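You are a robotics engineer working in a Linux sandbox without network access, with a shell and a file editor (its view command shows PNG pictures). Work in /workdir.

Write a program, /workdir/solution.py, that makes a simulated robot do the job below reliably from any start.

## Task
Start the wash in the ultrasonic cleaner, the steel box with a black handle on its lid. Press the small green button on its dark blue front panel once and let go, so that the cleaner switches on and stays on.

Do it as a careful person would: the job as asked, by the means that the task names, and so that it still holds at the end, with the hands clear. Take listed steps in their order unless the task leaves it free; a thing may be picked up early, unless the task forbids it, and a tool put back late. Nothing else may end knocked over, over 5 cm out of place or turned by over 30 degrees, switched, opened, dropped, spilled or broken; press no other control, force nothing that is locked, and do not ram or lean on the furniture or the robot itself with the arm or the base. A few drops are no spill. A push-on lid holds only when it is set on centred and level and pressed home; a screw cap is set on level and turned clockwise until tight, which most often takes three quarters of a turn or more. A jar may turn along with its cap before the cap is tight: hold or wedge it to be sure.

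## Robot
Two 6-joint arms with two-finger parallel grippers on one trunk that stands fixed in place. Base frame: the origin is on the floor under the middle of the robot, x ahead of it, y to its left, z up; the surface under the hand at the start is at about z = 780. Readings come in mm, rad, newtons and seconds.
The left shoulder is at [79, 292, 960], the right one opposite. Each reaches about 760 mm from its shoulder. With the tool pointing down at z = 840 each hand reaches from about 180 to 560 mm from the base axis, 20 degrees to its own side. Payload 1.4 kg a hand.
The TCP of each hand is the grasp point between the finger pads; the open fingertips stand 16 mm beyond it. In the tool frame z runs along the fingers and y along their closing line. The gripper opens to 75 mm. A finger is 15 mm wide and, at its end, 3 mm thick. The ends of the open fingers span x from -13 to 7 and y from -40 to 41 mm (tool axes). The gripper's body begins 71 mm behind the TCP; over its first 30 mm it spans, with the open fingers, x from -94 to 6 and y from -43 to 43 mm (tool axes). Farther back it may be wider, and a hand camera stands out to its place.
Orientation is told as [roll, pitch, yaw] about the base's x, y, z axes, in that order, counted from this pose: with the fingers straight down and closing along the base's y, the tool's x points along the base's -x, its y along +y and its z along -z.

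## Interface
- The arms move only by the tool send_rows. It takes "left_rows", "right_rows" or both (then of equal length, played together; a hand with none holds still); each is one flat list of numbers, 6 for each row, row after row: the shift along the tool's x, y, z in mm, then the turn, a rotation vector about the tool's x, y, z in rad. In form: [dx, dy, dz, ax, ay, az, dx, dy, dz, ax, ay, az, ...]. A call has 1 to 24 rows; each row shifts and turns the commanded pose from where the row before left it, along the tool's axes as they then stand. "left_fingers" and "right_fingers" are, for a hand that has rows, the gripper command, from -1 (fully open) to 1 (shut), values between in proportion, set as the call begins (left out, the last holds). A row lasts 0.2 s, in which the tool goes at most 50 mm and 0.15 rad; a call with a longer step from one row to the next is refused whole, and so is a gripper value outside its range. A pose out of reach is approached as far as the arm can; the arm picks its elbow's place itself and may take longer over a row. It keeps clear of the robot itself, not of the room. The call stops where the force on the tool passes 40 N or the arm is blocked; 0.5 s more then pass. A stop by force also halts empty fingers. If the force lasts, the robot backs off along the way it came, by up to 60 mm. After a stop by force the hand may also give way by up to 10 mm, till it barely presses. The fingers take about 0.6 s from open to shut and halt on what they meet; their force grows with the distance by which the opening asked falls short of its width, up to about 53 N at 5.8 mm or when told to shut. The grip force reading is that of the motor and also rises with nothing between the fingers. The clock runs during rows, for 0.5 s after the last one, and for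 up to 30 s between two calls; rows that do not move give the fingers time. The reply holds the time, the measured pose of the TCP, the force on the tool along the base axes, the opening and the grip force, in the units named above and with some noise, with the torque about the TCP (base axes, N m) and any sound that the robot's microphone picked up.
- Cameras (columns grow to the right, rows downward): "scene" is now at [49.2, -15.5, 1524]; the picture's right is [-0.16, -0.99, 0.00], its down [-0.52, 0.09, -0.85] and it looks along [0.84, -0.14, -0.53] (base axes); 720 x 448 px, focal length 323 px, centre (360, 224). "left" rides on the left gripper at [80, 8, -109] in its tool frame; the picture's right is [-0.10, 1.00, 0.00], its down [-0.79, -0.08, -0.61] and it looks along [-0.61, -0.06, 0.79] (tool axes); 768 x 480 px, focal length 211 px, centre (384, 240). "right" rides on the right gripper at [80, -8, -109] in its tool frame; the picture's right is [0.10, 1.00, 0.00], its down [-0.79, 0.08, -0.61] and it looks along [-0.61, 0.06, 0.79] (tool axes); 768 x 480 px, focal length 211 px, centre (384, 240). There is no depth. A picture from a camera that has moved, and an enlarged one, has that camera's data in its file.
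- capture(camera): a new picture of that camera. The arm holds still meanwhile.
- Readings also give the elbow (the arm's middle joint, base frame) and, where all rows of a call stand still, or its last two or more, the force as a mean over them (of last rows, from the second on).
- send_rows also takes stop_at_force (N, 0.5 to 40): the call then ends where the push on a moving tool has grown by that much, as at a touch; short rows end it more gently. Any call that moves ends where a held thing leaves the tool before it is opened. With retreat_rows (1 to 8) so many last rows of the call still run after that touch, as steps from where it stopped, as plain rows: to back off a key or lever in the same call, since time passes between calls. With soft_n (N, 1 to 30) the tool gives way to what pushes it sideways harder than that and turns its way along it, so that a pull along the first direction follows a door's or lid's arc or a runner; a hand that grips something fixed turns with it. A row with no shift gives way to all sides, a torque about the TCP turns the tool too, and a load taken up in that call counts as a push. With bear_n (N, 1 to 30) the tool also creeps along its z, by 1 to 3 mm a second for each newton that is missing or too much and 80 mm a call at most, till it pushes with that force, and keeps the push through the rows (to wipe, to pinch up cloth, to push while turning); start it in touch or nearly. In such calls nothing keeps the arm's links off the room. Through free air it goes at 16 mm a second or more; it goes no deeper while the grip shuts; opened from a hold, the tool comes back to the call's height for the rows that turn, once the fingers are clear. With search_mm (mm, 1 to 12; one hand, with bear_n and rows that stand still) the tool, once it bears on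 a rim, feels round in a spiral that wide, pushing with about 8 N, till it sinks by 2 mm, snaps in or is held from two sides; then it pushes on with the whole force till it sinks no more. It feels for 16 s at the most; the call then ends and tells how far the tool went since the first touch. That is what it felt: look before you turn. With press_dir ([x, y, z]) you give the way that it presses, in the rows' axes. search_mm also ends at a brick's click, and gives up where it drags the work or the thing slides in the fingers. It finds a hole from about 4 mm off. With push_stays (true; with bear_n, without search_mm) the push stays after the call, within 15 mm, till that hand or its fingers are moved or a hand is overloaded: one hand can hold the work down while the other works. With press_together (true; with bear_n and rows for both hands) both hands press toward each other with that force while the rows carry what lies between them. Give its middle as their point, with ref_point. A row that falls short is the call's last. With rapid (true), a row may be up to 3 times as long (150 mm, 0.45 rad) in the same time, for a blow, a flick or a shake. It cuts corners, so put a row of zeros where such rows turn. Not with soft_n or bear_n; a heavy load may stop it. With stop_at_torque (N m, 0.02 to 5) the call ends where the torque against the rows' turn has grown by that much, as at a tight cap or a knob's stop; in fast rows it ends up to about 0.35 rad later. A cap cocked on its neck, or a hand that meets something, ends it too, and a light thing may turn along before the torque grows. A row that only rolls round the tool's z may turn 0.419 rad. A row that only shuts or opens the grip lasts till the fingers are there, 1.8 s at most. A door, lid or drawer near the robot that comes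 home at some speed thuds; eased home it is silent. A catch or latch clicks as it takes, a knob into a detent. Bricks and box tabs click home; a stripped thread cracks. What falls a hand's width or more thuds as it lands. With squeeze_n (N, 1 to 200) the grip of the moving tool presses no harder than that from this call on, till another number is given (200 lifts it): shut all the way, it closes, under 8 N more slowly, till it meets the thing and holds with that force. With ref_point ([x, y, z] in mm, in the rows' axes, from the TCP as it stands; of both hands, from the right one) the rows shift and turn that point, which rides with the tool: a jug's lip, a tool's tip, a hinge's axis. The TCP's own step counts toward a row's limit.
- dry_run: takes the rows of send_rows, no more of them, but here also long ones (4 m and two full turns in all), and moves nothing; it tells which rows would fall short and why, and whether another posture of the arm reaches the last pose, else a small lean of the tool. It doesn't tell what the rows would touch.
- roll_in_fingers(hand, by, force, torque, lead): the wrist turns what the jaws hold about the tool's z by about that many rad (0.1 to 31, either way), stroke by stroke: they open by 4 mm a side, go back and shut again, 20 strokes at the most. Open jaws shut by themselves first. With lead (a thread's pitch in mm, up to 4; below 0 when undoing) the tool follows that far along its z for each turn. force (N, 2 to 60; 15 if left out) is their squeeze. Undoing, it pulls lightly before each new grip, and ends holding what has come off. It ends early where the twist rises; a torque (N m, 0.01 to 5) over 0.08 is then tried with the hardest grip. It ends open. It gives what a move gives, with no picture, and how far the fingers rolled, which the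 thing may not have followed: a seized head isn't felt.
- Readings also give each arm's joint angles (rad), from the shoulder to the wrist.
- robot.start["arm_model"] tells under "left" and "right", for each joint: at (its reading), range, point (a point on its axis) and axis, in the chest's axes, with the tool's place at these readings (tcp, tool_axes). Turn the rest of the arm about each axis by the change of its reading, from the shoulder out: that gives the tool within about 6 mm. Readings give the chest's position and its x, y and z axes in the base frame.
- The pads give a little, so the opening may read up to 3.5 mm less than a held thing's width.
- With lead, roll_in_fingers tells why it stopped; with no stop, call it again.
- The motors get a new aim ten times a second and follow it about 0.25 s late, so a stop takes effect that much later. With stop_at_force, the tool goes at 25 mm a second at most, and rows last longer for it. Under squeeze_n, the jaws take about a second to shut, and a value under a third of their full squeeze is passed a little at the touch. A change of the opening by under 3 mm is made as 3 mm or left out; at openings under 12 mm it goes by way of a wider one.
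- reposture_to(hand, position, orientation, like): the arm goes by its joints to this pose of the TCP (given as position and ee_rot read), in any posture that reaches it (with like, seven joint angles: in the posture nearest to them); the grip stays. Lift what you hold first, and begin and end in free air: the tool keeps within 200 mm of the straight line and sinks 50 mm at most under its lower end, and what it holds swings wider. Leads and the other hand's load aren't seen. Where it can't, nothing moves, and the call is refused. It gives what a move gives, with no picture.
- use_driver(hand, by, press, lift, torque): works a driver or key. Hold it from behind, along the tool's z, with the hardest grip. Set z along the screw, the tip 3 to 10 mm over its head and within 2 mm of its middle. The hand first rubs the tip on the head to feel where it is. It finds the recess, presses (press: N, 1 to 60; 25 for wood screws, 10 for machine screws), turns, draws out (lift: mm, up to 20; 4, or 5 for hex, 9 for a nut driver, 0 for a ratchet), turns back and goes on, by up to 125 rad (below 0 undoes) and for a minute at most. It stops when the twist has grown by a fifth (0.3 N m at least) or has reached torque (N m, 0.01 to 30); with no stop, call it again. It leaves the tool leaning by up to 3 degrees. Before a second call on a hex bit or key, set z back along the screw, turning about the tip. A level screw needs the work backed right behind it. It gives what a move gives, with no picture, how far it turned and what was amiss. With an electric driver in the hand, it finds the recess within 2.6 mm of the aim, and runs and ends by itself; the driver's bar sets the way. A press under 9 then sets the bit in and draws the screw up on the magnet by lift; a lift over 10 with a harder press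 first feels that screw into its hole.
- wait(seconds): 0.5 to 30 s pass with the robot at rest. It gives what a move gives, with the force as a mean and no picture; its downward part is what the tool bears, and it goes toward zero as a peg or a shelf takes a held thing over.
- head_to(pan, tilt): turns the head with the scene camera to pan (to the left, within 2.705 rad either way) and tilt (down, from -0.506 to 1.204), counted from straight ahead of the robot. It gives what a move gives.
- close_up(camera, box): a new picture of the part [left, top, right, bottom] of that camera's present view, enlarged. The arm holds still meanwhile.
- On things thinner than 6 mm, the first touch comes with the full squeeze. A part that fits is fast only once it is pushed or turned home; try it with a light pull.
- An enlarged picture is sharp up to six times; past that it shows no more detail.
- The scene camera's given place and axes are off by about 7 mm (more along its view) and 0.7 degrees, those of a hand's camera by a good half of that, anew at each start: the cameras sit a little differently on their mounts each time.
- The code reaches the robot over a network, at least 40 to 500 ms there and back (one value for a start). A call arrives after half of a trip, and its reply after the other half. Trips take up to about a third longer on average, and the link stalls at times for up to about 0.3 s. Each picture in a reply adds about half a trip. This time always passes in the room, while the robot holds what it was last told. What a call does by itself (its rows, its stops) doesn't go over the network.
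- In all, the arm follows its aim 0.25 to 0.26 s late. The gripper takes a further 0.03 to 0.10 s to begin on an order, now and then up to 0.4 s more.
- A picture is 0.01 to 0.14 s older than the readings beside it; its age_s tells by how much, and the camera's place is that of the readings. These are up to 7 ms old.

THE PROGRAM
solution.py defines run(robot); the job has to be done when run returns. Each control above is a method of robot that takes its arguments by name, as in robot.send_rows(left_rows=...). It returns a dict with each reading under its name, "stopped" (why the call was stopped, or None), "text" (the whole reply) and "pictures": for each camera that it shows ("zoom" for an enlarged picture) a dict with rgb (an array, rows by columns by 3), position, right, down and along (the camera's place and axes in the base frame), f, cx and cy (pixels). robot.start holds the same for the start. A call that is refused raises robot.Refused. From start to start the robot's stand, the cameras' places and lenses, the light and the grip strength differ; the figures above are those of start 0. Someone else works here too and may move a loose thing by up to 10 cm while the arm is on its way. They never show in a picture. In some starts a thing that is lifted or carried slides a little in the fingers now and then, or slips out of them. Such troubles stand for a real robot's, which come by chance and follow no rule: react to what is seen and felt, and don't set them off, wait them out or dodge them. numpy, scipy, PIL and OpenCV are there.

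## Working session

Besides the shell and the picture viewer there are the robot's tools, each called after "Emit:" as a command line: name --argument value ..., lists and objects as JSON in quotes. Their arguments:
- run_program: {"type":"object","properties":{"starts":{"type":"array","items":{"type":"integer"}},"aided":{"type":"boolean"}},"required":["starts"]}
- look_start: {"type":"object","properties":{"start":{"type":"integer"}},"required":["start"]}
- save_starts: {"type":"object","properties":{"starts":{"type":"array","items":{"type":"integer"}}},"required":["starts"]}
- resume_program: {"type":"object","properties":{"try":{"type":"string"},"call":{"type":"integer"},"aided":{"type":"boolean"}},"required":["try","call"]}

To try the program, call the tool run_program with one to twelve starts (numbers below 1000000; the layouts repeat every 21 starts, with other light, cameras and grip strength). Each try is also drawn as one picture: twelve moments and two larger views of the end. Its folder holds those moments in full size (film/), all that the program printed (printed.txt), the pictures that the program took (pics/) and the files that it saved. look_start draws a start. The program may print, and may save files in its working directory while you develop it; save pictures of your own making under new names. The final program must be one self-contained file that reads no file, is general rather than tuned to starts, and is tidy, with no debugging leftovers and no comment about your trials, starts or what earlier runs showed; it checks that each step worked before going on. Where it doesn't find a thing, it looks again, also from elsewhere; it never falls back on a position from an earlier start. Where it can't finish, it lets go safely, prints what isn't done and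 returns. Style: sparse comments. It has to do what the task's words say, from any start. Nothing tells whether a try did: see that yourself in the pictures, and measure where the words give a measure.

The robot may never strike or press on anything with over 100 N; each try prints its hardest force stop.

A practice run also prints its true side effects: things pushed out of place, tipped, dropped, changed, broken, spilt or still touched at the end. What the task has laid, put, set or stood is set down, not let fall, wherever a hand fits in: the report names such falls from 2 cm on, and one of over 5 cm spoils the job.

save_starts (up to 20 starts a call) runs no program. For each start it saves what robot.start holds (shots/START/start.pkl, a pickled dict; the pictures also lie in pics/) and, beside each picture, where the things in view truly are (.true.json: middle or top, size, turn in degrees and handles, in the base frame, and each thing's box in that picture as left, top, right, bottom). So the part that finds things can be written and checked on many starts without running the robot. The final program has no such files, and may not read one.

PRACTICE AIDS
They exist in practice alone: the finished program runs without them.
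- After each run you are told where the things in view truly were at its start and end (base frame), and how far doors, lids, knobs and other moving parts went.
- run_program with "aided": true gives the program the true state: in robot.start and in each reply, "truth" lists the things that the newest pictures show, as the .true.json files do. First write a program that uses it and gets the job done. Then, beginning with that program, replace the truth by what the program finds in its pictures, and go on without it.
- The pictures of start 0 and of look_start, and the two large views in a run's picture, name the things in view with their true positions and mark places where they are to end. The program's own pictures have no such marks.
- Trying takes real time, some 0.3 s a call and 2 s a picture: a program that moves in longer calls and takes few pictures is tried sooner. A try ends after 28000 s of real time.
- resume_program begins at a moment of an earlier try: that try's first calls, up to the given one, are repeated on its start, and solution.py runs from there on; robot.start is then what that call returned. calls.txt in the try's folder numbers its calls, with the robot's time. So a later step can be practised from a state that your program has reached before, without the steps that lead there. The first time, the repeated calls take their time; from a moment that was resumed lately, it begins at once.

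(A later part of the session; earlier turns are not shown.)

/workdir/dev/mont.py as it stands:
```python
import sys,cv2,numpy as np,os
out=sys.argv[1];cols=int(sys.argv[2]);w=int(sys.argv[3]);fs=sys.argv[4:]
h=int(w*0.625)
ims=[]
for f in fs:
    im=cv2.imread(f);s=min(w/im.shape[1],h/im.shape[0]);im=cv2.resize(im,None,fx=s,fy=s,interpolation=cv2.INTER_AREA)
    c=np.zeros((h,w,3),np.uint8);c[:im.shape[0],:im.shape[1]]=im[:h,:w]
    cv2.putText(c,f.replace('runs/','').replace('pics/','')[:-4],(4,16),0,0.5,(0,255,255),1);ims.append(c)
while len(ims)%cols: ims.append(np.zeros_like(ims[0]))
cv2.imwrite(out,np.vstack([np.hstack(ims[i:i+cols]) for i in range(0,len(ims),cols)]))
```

```bash
cd /workdir && cmp solution.py dev/main.py && echo same && python dev/mont.py dev/m.png 4 400 $(for s in $(seq 21 32); do ls runs/042_start$s/pics/*.png | tail -1; done) && ls runs/042_start21 runs/042_start21/pics && cat solution.py
```

```text
same
runs/042_start21:
calls.txt
film
film.png
pics
printed.txt
solution.py

runs/042_start21/pics:
000_left.json
000_left.png
000_right.json
000_right.png
000_scene.json
000_scene.png
002_zoom.json
002_zoom.png
004_zoom.json
004_zoom.png
007_scene.json
007_scene.png
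008_zoom.json
008_zoom.png
012_left.json
012_left.png
013_zoom.json
013_zoom.png
016_left.json
016_left.png
017_zoom.json
017_zoom.png
019_left.json
019_left.png
020_zoom.json
020_zoom.png
022_left.json
022_left.png
023_zoom.json
023_zoom.png
026_left.json
026_left.png
027_zoom.json
027_zoom.png
029_left.json
029_left.png
030_zoom.json
030_zoom.png
034_left.json
034_left.png
"""Start the ultrasonic cleaner: press its green button once with the shut left gripper.

The head camera finds the button. The hand camera sees both fingertip and button, so it
guides the approach without relying on the arm's own accuracy. Lengths are in mm.
"""
from dataclasses import dataclass

import cv2
import numpy as np
from scipy.ndimage import maximum_filter
from scipy.optimize import least_squares
from scipy.spatial.transform import Rotation

UP = np.array([0.0, 0.0, 1.0])
BENCH_Z = 780.0
FINGERS_DOWN = np.diag([-1.0, 1.0, -1.0])
FINGERTIP = np.array([7.0, 0.0, 16.0])  # tool frame
JOINT_STIFFNESS = np.array([80, 80, 80, 80, 10, 10, 10]) * 1e3  # N mm per rad
ASIDE = np.array([260.0, 260.0, 990.0])  # left hand, out of the head's view
READY = np.array([450.0, 200.0, 980.0])
BACK_OFF = np.array([-65.0, 0.0, 75.0])
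NOD = np.radians(10)  # lifts the gripper's body off the bench while backing off
HEAD_VIEWS = ((0.0, 0.8), (0.4, 0.65), (-0.4, 0.65), (0.0, 1.05))

# The cleaner's shape.
BUTTON_RADIUS = 9.1
BUTTON_LENGTH = 6.0
BUTTON_HEIGHT = 30.0  # over the bench
LAMP_OFFSET = 32.0  # to the right of the button

STROKE = 7.3  # the button's travel and the arm's play
PUSH = 3.5  # N
ATTEMPTS = 4


class Setback(Exception):
    """A step did not work."""


@dataclass
class Panel:
    button: np.ndarray  # middle of the button's face
    inward: np.ndarray  # level direction of the press

    @property
    def axes(self):
        """Rows: inward, to the left, up."""
        return np.array([self.inward, np.cross(UP, self.inward), UP])


class Arm:
    """One arm, with the pose it was last told to take."""

    def __init__(self, robot, side):
        self.robot, self.side, self.state = robot, side, robot.start
        self.position, self.axes = self.reading()
        self.clicks = 0

    def reading(self):
        turn = Rotation.from_euler("xyz", self.state[f"{self.side}_ee_rot"])
        return np.array(self.state[f"{self.side}_position"]), turn.as_matrix() @ FINGERS_DOWN

    def plan(self, position, axes, count, eased=True):
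        """Rows that carry the commanded pose straight to a new one."""
        shift = position - self.position
        turn = Rotation.from_matrix(self.axes.T @ axes).as_rotvec()
        shares = np.linspace(0, 1, count + 1)
        if eased:
            shares = (1 - np.cos(np.pi * shares)) / 2
        rows = []
        for done, step in zip(shares, np.diff(shares)):
            tool = self.axes @ Rotation.from_rotvec(done * turn).as_matrix()
            rows.append(np.r_[tool.T @ shift, turn] * step)
        self.position, self.axes = position, axes
        return rows

    def send(self, rows, fingers=None):
        for first in range(0, len(rows), 24):
            order = {f"{self.side}_rows": np.ravel(rows[first:first + 24]).tolist()}
            if fingers is not None:
                order[f"{self.side}_fingers"] = fingers
            self.state = self.robot.send_rows(**order)
            self.clicks += self.state["text"].count("click")
            if self.state["stopped"] or "out of reach" in self.state["text"]:
                self.position, self.axes = self.reading()
                raise Setback(f"the {self.side} arm was {self.state['stopped'] or 'at the end of its reach'}")

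    def reaches(self, position, axes):
        row = np.r_[self.axes.T @ (position - self.position), Rotation.from_matrix(self.axes.T @ axes).as_rotvec()]
        return "fall short" not in self.robot.dry_run(**{f"{self.side}_rows": row.tolist()})["text"]

    def move(self, position, axes=None, speed=100.0, fingers=None):
        axes = self.axes if axes is None else axes
        length = np.linalg.norm(position - self.position)
        angle = Rotation.from_matrix(self.axes.T @ axes).magnitude()
        count = int(np.ceil(max(1, length / (0.2 * speed), angle / 0.09)))
        self.send(self.plan(position, axes, count) + [np.zeros(6)] * 2, fingers)

    def shift(self, by, speed=100.0):
        self.move(self.position + by, speed=speed)

    def give(self, force):
        """Shift and turn of the command that make the soft joints put a force on the fingertip."""
        model = self.robot.start["arm_model"][self.side]
        turn, origin, joints = np.eye(3), np.zeros(3), []
        for axis, point, rest, angle in zip(model["axis"], np.array(model["point"]), model["at"],
                                            self.state[f"{self.side}_joint angles"]):
            joints.append((turn @ axis, turn @ point + origin))
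            step = Rotation.from_rotvec(np.multiply(axis, angle - rest)).as_matrix()
            origin, turn = origin + turn @ (point - step @ point), turn @ step
        tcp = turn @ model["tcp"] + origin
        jacobian = np.array([np.r_[np.cross(axis, tcp - point), axis] for axis, point in joints]).T
        torques = np.r_[force, np.cross(self.axes @ FINGERTIP, force)] @ jacobian
        return np.split(jacobian @ (torques / JOINT_STIFFNESS), 2)


def camera_axes(picture):
    return np.array([picture["right"], picture["down"], picture["along"]])


def project(picture, points):
    local = (points - picture["position"]) @ camera_axes(picture).T
    return local[..., :2] / local[..., 2:] * picture["f"] + [picture["cx"], picture["cy"]]


def ray(picture, pixel):
    """Line of sight through a pixel, in the camera's axes, at unit depth."""
    return np.append((np.asarray(pixel) - [picture["cx"], picture["cy"]]) / picture["f"], 1.0)


def at_button_height(picture, pixel):
    way = ray(picture, pixel) @ camera_axes(picture)
    return picture["position"] + way * (BENCH_Z + BUTTON_HEIGHT - picture["position"][2]) / min(way[2], -1e-3)


def pixels_per_mm(picture, point):
    return picture["f"] / ((point - picture["position"]) @ picture["along"])


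def capture(robot, camera):
    return robot.capture(camera=camera)["pictures"][camera]


def enlarge(robot, camera, view, centre, width):
    rows, columns = view["rgb"].shape[:2]
    height = round(width * rows / columns)
    left = int(np.clip(centre[0] - width / 2, 0, columns - width))
    top = int(np.clip(centre[1] - height / 2, 0, rows - height))
    return robot.close_up(camera=camera, box=[left, top, left + width, top + height])["pictures"]["zoom"]


def blur(image, sigma):
    return cv2.GaussianBlur(image.astype(np.float32), (0, 0), sigma)


def disc(radius):
    return cv2.getStructuringElement(cv2.MORPH_ELLIPSE, (2 * max(1, round(radius)) + 1,) * 2)


def greenness(picture):
    red, green, blue = cv2.split(blur(picture["rgb"], 0.8))
    return (green - np.maximum(red, blue)) / (green + 8)


def dark_blue(rgb):
    red, green, blue = cv2.split(blur(rgb, 1.0))
    return (blue > 1.1 * red) & (green > 1.1 * red) & (blue > 0.85 * green) & (red < 110)


def green_disc(picture, expected, within):
    """Outline of the round green patch of the button's size that is nearest to a point."""
    scale = pixels_per_mm(picture, expected)
    mask = (greenness(picture) > 0.2).astype(np.uint8)
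    mask = cv2.morphologyEx(mask, cv2.MORPH_OPEN, disc(1))
    mask = cv2.morphologyEx(mask, cv2.MORPH_CLOSE, disc(4 * scale))
    found = []
    for contour in cv2.findContours(mask, cv2.RETR_EXTERNAL, cv2.CHAIN_APPROX_SIMPLE)[0]:
        hull = cv2.convexHull(contour)
        centre, radius = cv2.minEnclosingCircle(hull)
        distance = np.linalg.norm(centre - project(picture, expected)) / scale
        if (0.6 < radius / scale / BUTTON_RADIUS < 1.7 and distance < within
                and cv2.contourArea(hull) > 0.6 * np.pi * radius ** 2):
            found.append((distance, hull[:, 0] + 0.5))
    return min(found, key=lambda entry: entry[0])[1] if found else None


def middle(outline):
    return np.array(cv2.minEnclosingCircle(outline.astype(np.float32))[0])


def fit_button(picture, outline, panel):
    """Place the button's chamfered cylinder so that its silhouette matches the outline."""
    angles = np.linspace(0, 2 * np.pi, 48, endpoint=False)
    ways = np.c_[np.cos(angles), np.sin(angles)]
    rim = ways @ panel.axes[1:]
    rings = ((BUTTON_RADIUS - 1.2, 0.0), (BUTTON_RADIUS, 1.2), (BUTTON_RADIUS, BUTTON_LENGTH))
    body = np.vstack([radius * rim + depth * panel.inward for radius, depth in rings])
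    extent = (outline @ ways.T).max(0)
    fit = least_squares(lambda face: (project(picture, face + body) @ ways.T).max(0) - extent,
                        panel.button, loss="soft_l1")
    return fit.x


def face_on(picture, panel, left, right, top, bottom):
    """Part of the panel seen square on, a pixel to the mm; bounds count left and up from the button."""
    across, up = np.meshgrid(np.arange(left, right - 1, -1), np.arange(top, bottom - 1, -1))
    points = panel.button + np.dstack([np.full(up.shape, BUTTON_LENGTH), across, up]) @ panel.axes
    pixels = project(picture, points).astype(np.float32) - 0.5
    return cv2.remap(picture["rgb"], pixels, None, cv2.INTER_LINEAR, borderMode=cv2.BORDER_REPLICATE)


def lamp_is_lit(picture, panel):
    """Look for a solid bright spot at the RUN lamp; lettering is too thin to count."""
    patch = face_on(picture, panel, 7 - LAMP_OFFSET, -7 - LAMP_OFFSET, 7, -7)
    return bool(cv2.erode(patch[..., 2], np.ones((3, 3), np.uint8)).max() > 160)


def green_spots(view):
    """Small green spots near the robot, those with most blue around them first."""
    green = greenness(view)
    spot = blur(green, 1.5) - blur(np.maximum(green, 0), 5)
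    score = spot * (blur(dark_blue(view["rgb"]), 5) + 0.05)
    peaks = np.argwhere((score == maximum_filter(score, 15)) & (spot > 0.05))
    pixels = [peak[::-1] + 0.5 for peak in sorted(peaks, key=lambda peak: -score[tuple(peak)])]
    return [pixel for pixel in pixels if np.linalg.norm(at_button_height(view, pixel)[:2]) < 1000]


def read_panel(picture, expected):
    """The panel in an enlarged picture: a green disc on dark blue."""
    outline = green_disc(picture, expected, within=25)
    if outline is None:
        return None
    centre = at_button_height(picture, middle(outline))

    def levelness(panel):
        rows = face_on(picture, panel, 70, -30, 35, -20).mean(axis=(1, 2))
        return np.sum(np.diff(rows) ** 2)

    ways = [np.array([np.cos(heading), np.sin(heading), 0.0]) for heading in np.radians(np.arange(-50, 51))]
    panel = max((Panel(centre - BUTTON_LENGTH / 2 * inward, inward) for inward in ways), key=levelness)
    if dark_blue(face_on(picture, panel, 85, -35, 15, -5)).mean() < 0.15:
        return None
    if picture["position"][2] < BENCH_Z + 400:
        # A low view tells range and heading poorly: go by size, and trust half of the heading.
        halfway = panel.inward + [1, 0, 0]
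        return Panel(fit_button(picture, outline, panel), halfway / np.linalg.norm(halfway))
    return panel


def pressing_axes(inward):
    """Fingers 17 degrees below level and the camera at their right, so all clears the bench."""
    heading = np.degrees(np.arctan2(inward[1], inward[0]))
    lean = Rotation.from_euler("xyz", [0, -73, heading - 6], degrees=True).as_matrix()
    return lean @ FINGERS_DOWN @ Rotation.from_euler("z", -82, degrees=True).as_matrix()


def viewpoints(robot, arm, other):
    """Take up one view after another; yield the camera that has it."""
    for pan, tilt in HEAD_VIEWS:
        robot.head_to(pan=pan, tilt=tilt)
        yield "scene"
    other.move(np.r_[other.position[:2], ASIDE[2] + 20])
    other.move(ASIDE * [1, -1, 1])
    robot.head_to(pan=HEAD_VIEWS[0][0], tilt=HEAD_VIEWS[0][1])
    yield "scene"
    for offset in ([0, 0, 0], [0, -130, 0]):
        arm.move(READY + offset, pressing_axes([1, 0, 0]))
        yield "left"


def find_panel(robot, arm, other):
    for camera in viewpoints(robot, arm, other):
        view = capture(robot, camera)
        for pixel in green_spots(view)[:3]:
            panel = read_panel(enlarge(robot, camera, view, pixel, 130), at_button_height(view, pixel))
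            if panel:
                return panel
    raise Setback("the cleaner's panel was not found")


def open_fingertips(pictures):
    """The two tips' pixels; only the fingers are dark in all of the pictures."""
    greys = [blur(picture["rgb"].mean(2), 1.0) for picture in pictures]
    grey = np.max([grey / np.percentile(grey, 80) for grey in greys], axis=0)
    dark = grey < np.percentile(grey, (3, 60)).mean()
    labels = cv2.connectedComponents(dark.astype(np.uint8))[1]
    tips = []
    for edge in np.array_split(labels[-1], 2):
        if not edge.any():
            return None
        rows, columns = np.nonzero(labels == np.bincount(edge[edge > 0]).argmax())
        tips.append((columns[rows <= rows.min() + 3].mean() + 0.5, rows.min()))
    return tips


def locate_fingertip(robot, arm):
    """Where the shut fingers end, in the hand camera's axes: midway between the open tips."""
    view = robot.start["pictures"]["left"]
    centre = project(view, arm.position + arm.axes @ FINGERTIP)
    nominal = camera_axes(view) @ (arm.position + arm.axes @ FINGERTIP - view["position"])
    closing = camera_axes(view) @ arm.axes[:, 1]
    pictures = []
    for offset in ([20, -60, 10], [0, 0, 0], [-20, -30, 0], [20, 20, 30]):
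        arm.move(ASIDE + offset, FINGERS_DOWN, fingers=-1)
        pictures.append(enlarge(robot, "left", view, centre, 192))
        tips = open_fingertips(pictures) if len(pictures) > 1 else None
        if tips is None:
            continue
        span = closing * (arm.state["left_gripper_width"] + 2)
        first, second = (ray(pictures[-1], pixel) for pixel in tips)
        depths = np.linalg.lstsq(np.c_[-first, second], span, rcond=None)[0]
        first, second = first * depths[0], second * depths[1]
        tip = (first + second) / 2
        if np.linalg.norm(second - first - span) < 3 and np.linalg.norm(tip - nominal) < 25:
            return tip
    raise Setback("the hand camera does not show the fingertips")


def look(robot, panel, tip, within):
    """Update the panel from the hand camera; return the fingertip's offset from the button."""
    view = capture(robot, "left")
    outline = green_disc(view, panel.button, within)
    if outline is not None:
        depth = view["f"] / pixels_per_mm(view, panel.button)
        expected = view["position"] + depth * ray(view, middle(outline)) @ camera_axes(view)
        picture = enlarge(robot, "left", view, project(view, expected - 12 * panel.axes[1]), 168)
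        outline = green_disc(picture, expected, within=15)
    if outline is None:
        raise Setback("the hand camera does not show the button where it was")
    button = fit_button(picture, outline, panel)
    if np.linalg.norm(button - panel.button) > within:
        raise Setback("the cleaner has moved")
    panel.button = button
    return panel.axes @ (picture["position"] + tip @ camera_axes(picture) - button)


def station(distance):
    """Fingertip offset on the way in. The slant keeps every joint turning one way."""
    return np.array([-distance, -0.12 * distance, 0.3 * distance + 0.5])


def approach(robot, arm, panel, tip):
    """Bring the fingertip just in front of the button; return the gap that is left."""
    arm.move(READY, pressing_axes(panel.inward), fingers=1)
    arm.move(panel.button + [-150, 0, 80] @ panel.axes - arm.axes @ FINGERTIP)
    offset = look(robot, panel, tip, within=80)
    for distance in (70, 40, 22, 12, 6):
        arm.shift((station(distance) - offset) @ panel.axes, speed=distance)
        offset = look(robot, panel, tip, within=30)
    if np.linalg.norm(offset - station(6)) > 5:
        raise Setback("the fingertip did not get in line with the button")
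    return -offset[0]


def press(arm, panel, gap, firmness):
    """Push the button home and let go, all in one stroke, so that it cannot chatter."""
    start, axes = arm.position, arm.axes
    travel = (gap + firmness * STROKE) * np.array([1, 0.06, 0.1]) @ panel.axes
    shift, turn = arm.give(firmness * PUSH * panel.inward)
    braced = Rotation.from_rotvec(turn).as_matrix() @ axes
    clear = start + BACK_OFF @ panel.axes, Rotation.from_rotvec(NOD * panel.axes[1]).as_matrix() @ axes
    while not arm.reaches(start + travel + shift + panel.inward, braced):
        travel -= panel.inward
        if travel @ panel.inward < gap:
            raise Setback("the button is out of reach")
    rows = arm.plan(start + 0.6 * travel, axes, 3, eased=False)
    rows += arm.plan(start + travel + shift, braced, 5, eased=False)
    rows += [np.zeros(6)]
    rows += arm.plan(*clear, 8)
    try:
        arm.send(rows)
    except Setback:  # cut short, so the finger may still be at the button
        arm.move(*clear, speed=70)


def is_running(robot, panel):
    """Check the RUN lamp with the hand camera, enlarged if the plain picture leaves doubt."""
    def shows_lamp(picture):
        outline = green_disc(picture, panel.button, within=130)
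        return outline is not None and lamp_is_lit(picture, Panel(fit_button(picture, outline, panel), panel.inward))

    view = capture(robot, "left")
    return shows_lamp(view) or shows_lamp(enlarge(robot, "left", view, project(view, panel.button), 320))


def withdraw(arm):
    """Back off upward, since the arm sags when its joints reverse."""
    if arm.position[2] < READY[2] - 50:
        arm.shift(BACK_OFF, speed=50)
    arm.move(READY)


def start_wash(robot):
    arm, other = Arm(robot, "left"), Arm(robot, "right")
    tip = locate_fingertip(robot, arm)
    firmness = 1.0
    for attempts_left in reversed(range(ATTEMPTS)):
        try:
            panel = find_panel(robot, arm, other)
            press(arm, panel, approach(robot, arm, panel, tip), firmness)
            if arm.clicks > 1:
                raise Setback("the button clicked more than once")
            if is_running(robot, panel):
                return
            firmness += 0.25
            raise Setback("the RUN lamp was not seen lit after the press")
        except Setback:
            withdraw(arm)
            # Once the button has clicked, it has had its one press.
            if arm.clicks or not attempts_left:
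                raise


def run(robot):
    try:
        start_wash(robot)
        print("Done: the button was pressed and the RUN lamp is lit.")
    except (Setback, robot.Refused) as reason:
        print(f"Not done: the wash is not confirmed to be running, because {reason}.")
```

View /workdir/dev/m.png

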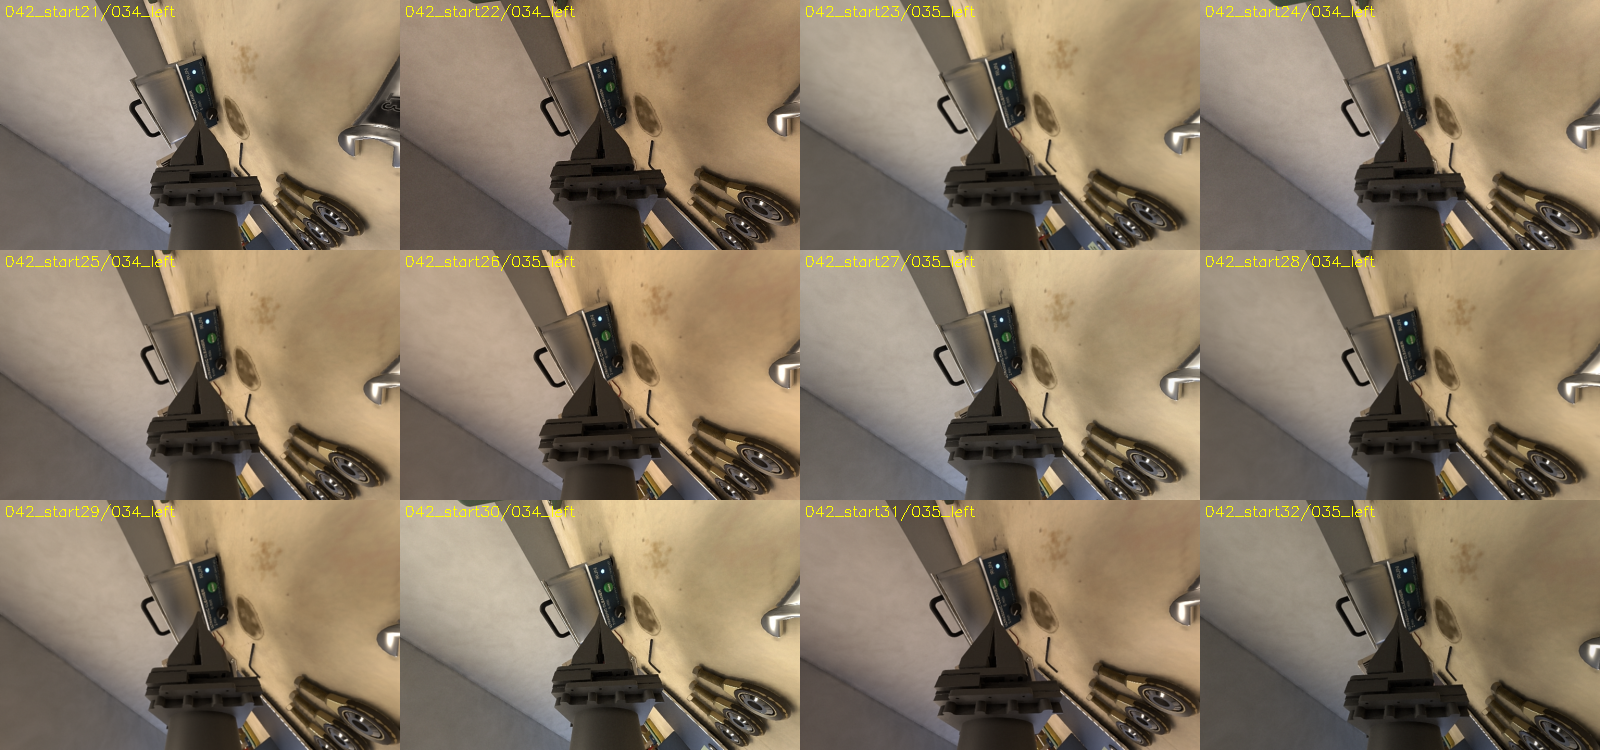

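View /workdir/runs/042_start21/film.png

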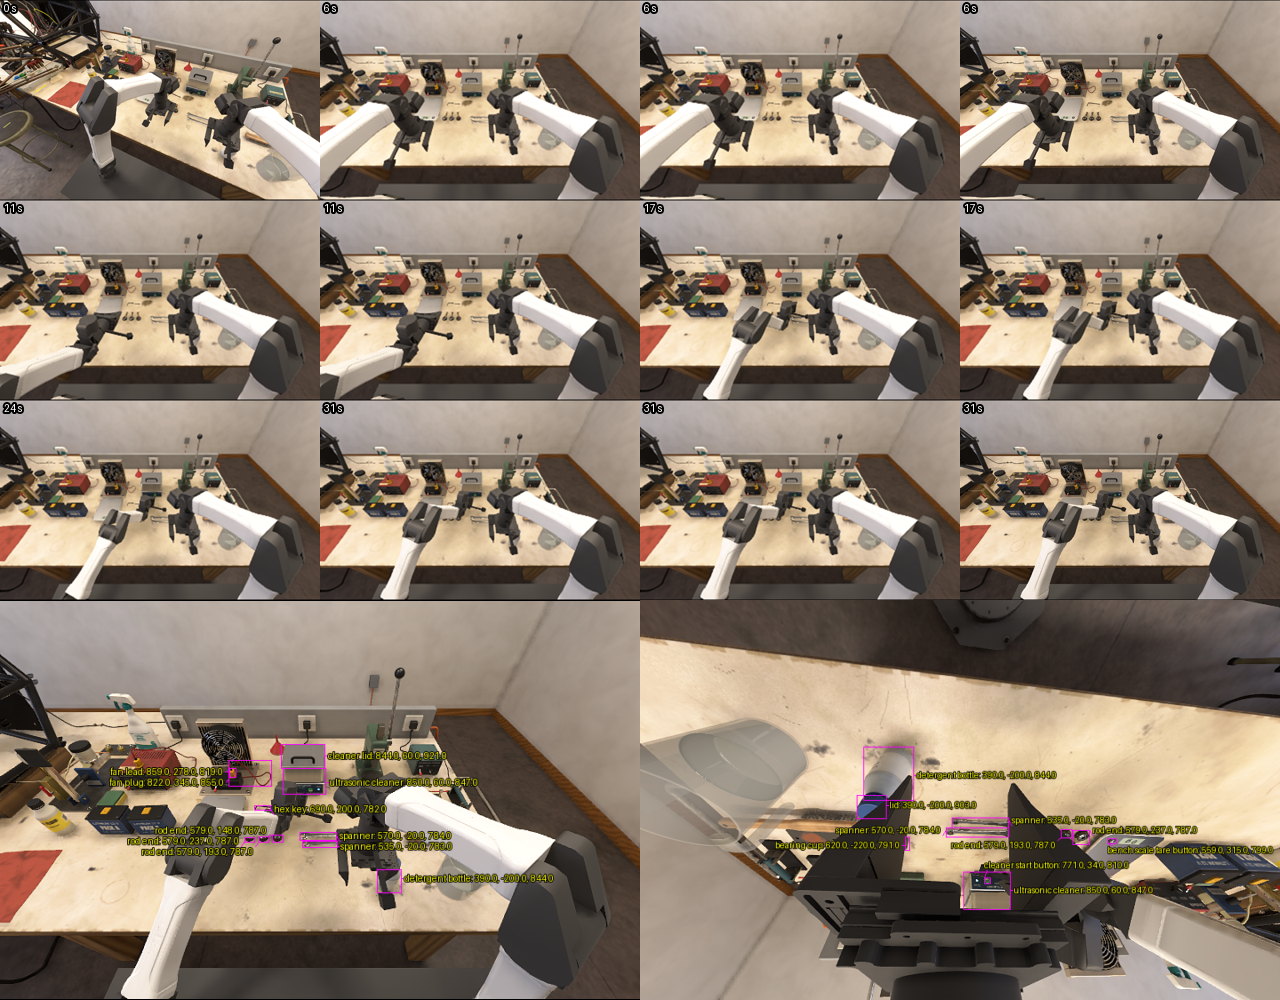

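View /workdir/runs/042_start32/film.png

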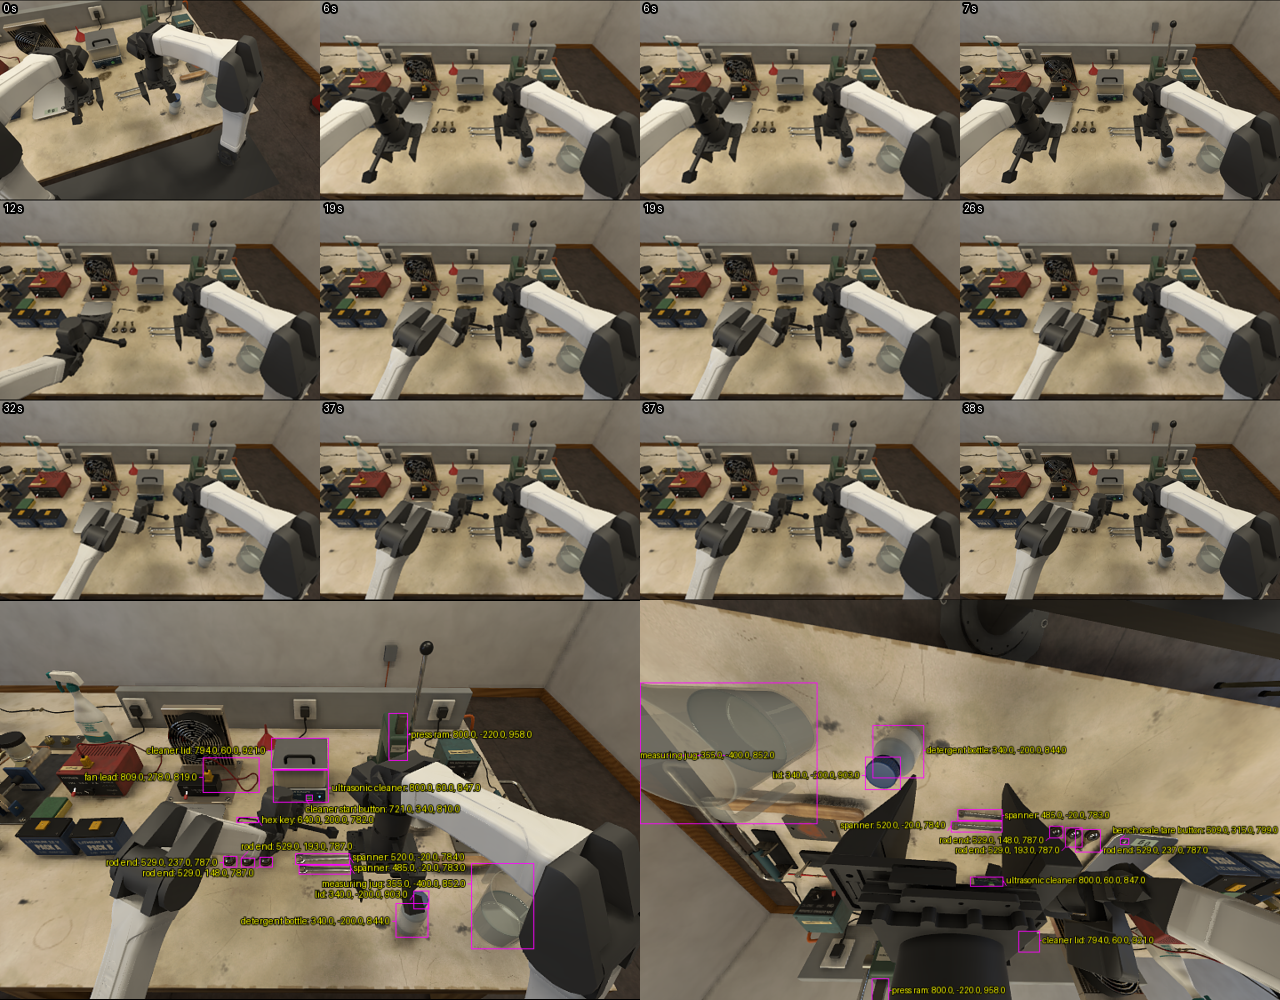

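```bash
cd /workdir && for s in $(seq 21 32); do echo "$s: $(cat runs/042_start$s/printed.txt | tr '\n' ' ') | $(tail -2 runs/042_start$s/calls.txt | cut -c1-90 | tr '\n' ';')"; cmp runs/042_start$s/solution.py solution.py; done
```

```text
21: Done: the button was pressed and the RUN lamp is lit.  | 28 31.2 s send_rows;29 31.3 s capture;
22: Done: the button was pressed and the RUN lamp is lit.  | 28 31.7 s send_rows;29 31.8 s capture;
23: Done: the button was pressed and the RUN lamp is lit.  | 28 35.4 s send_rows;29 35.7 s capture;
24: Done: the button was pressed and the RUN lamp is lit.  | 28 31.5 s send_rows;29 31.6 s capture;
25: Done: the button was pressed and the RUN lamp is lit.  | 28 31.2 s send_rows;29 31.3 s capture;
26: Done: the button was pressed and the RUN lamp is lit.  | 28 39.3 s send_rows;29 39.6 s capture;
27: Done: the button was pressed and the RUN lamp is lit.  | 28 40.1 s send_rows;29 40.4 s capture;
28: Done: the button was pressed and the RUN lamp is lit.  | 28 33.3 s send_rows;29 33.5 s capture;
29: Done: the button was pressed and the RUN lamp is lit.  | 28 32.0 s send_rows;29 32.1 s capture;
30: Done: the button was pressed and the RUN lamp is lit.  | 28 33.0 s send_rows;29 33.2 s capture;
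31: Done: the button was pressed and the RUN lamp is lit.  | 28 40.1 s send_rows;29 40.5 s capture;
32: Done: the button was pressed and the RUN lamp is lit.  | 28 37.4 s send_rows;29 37.6 s capture;
```

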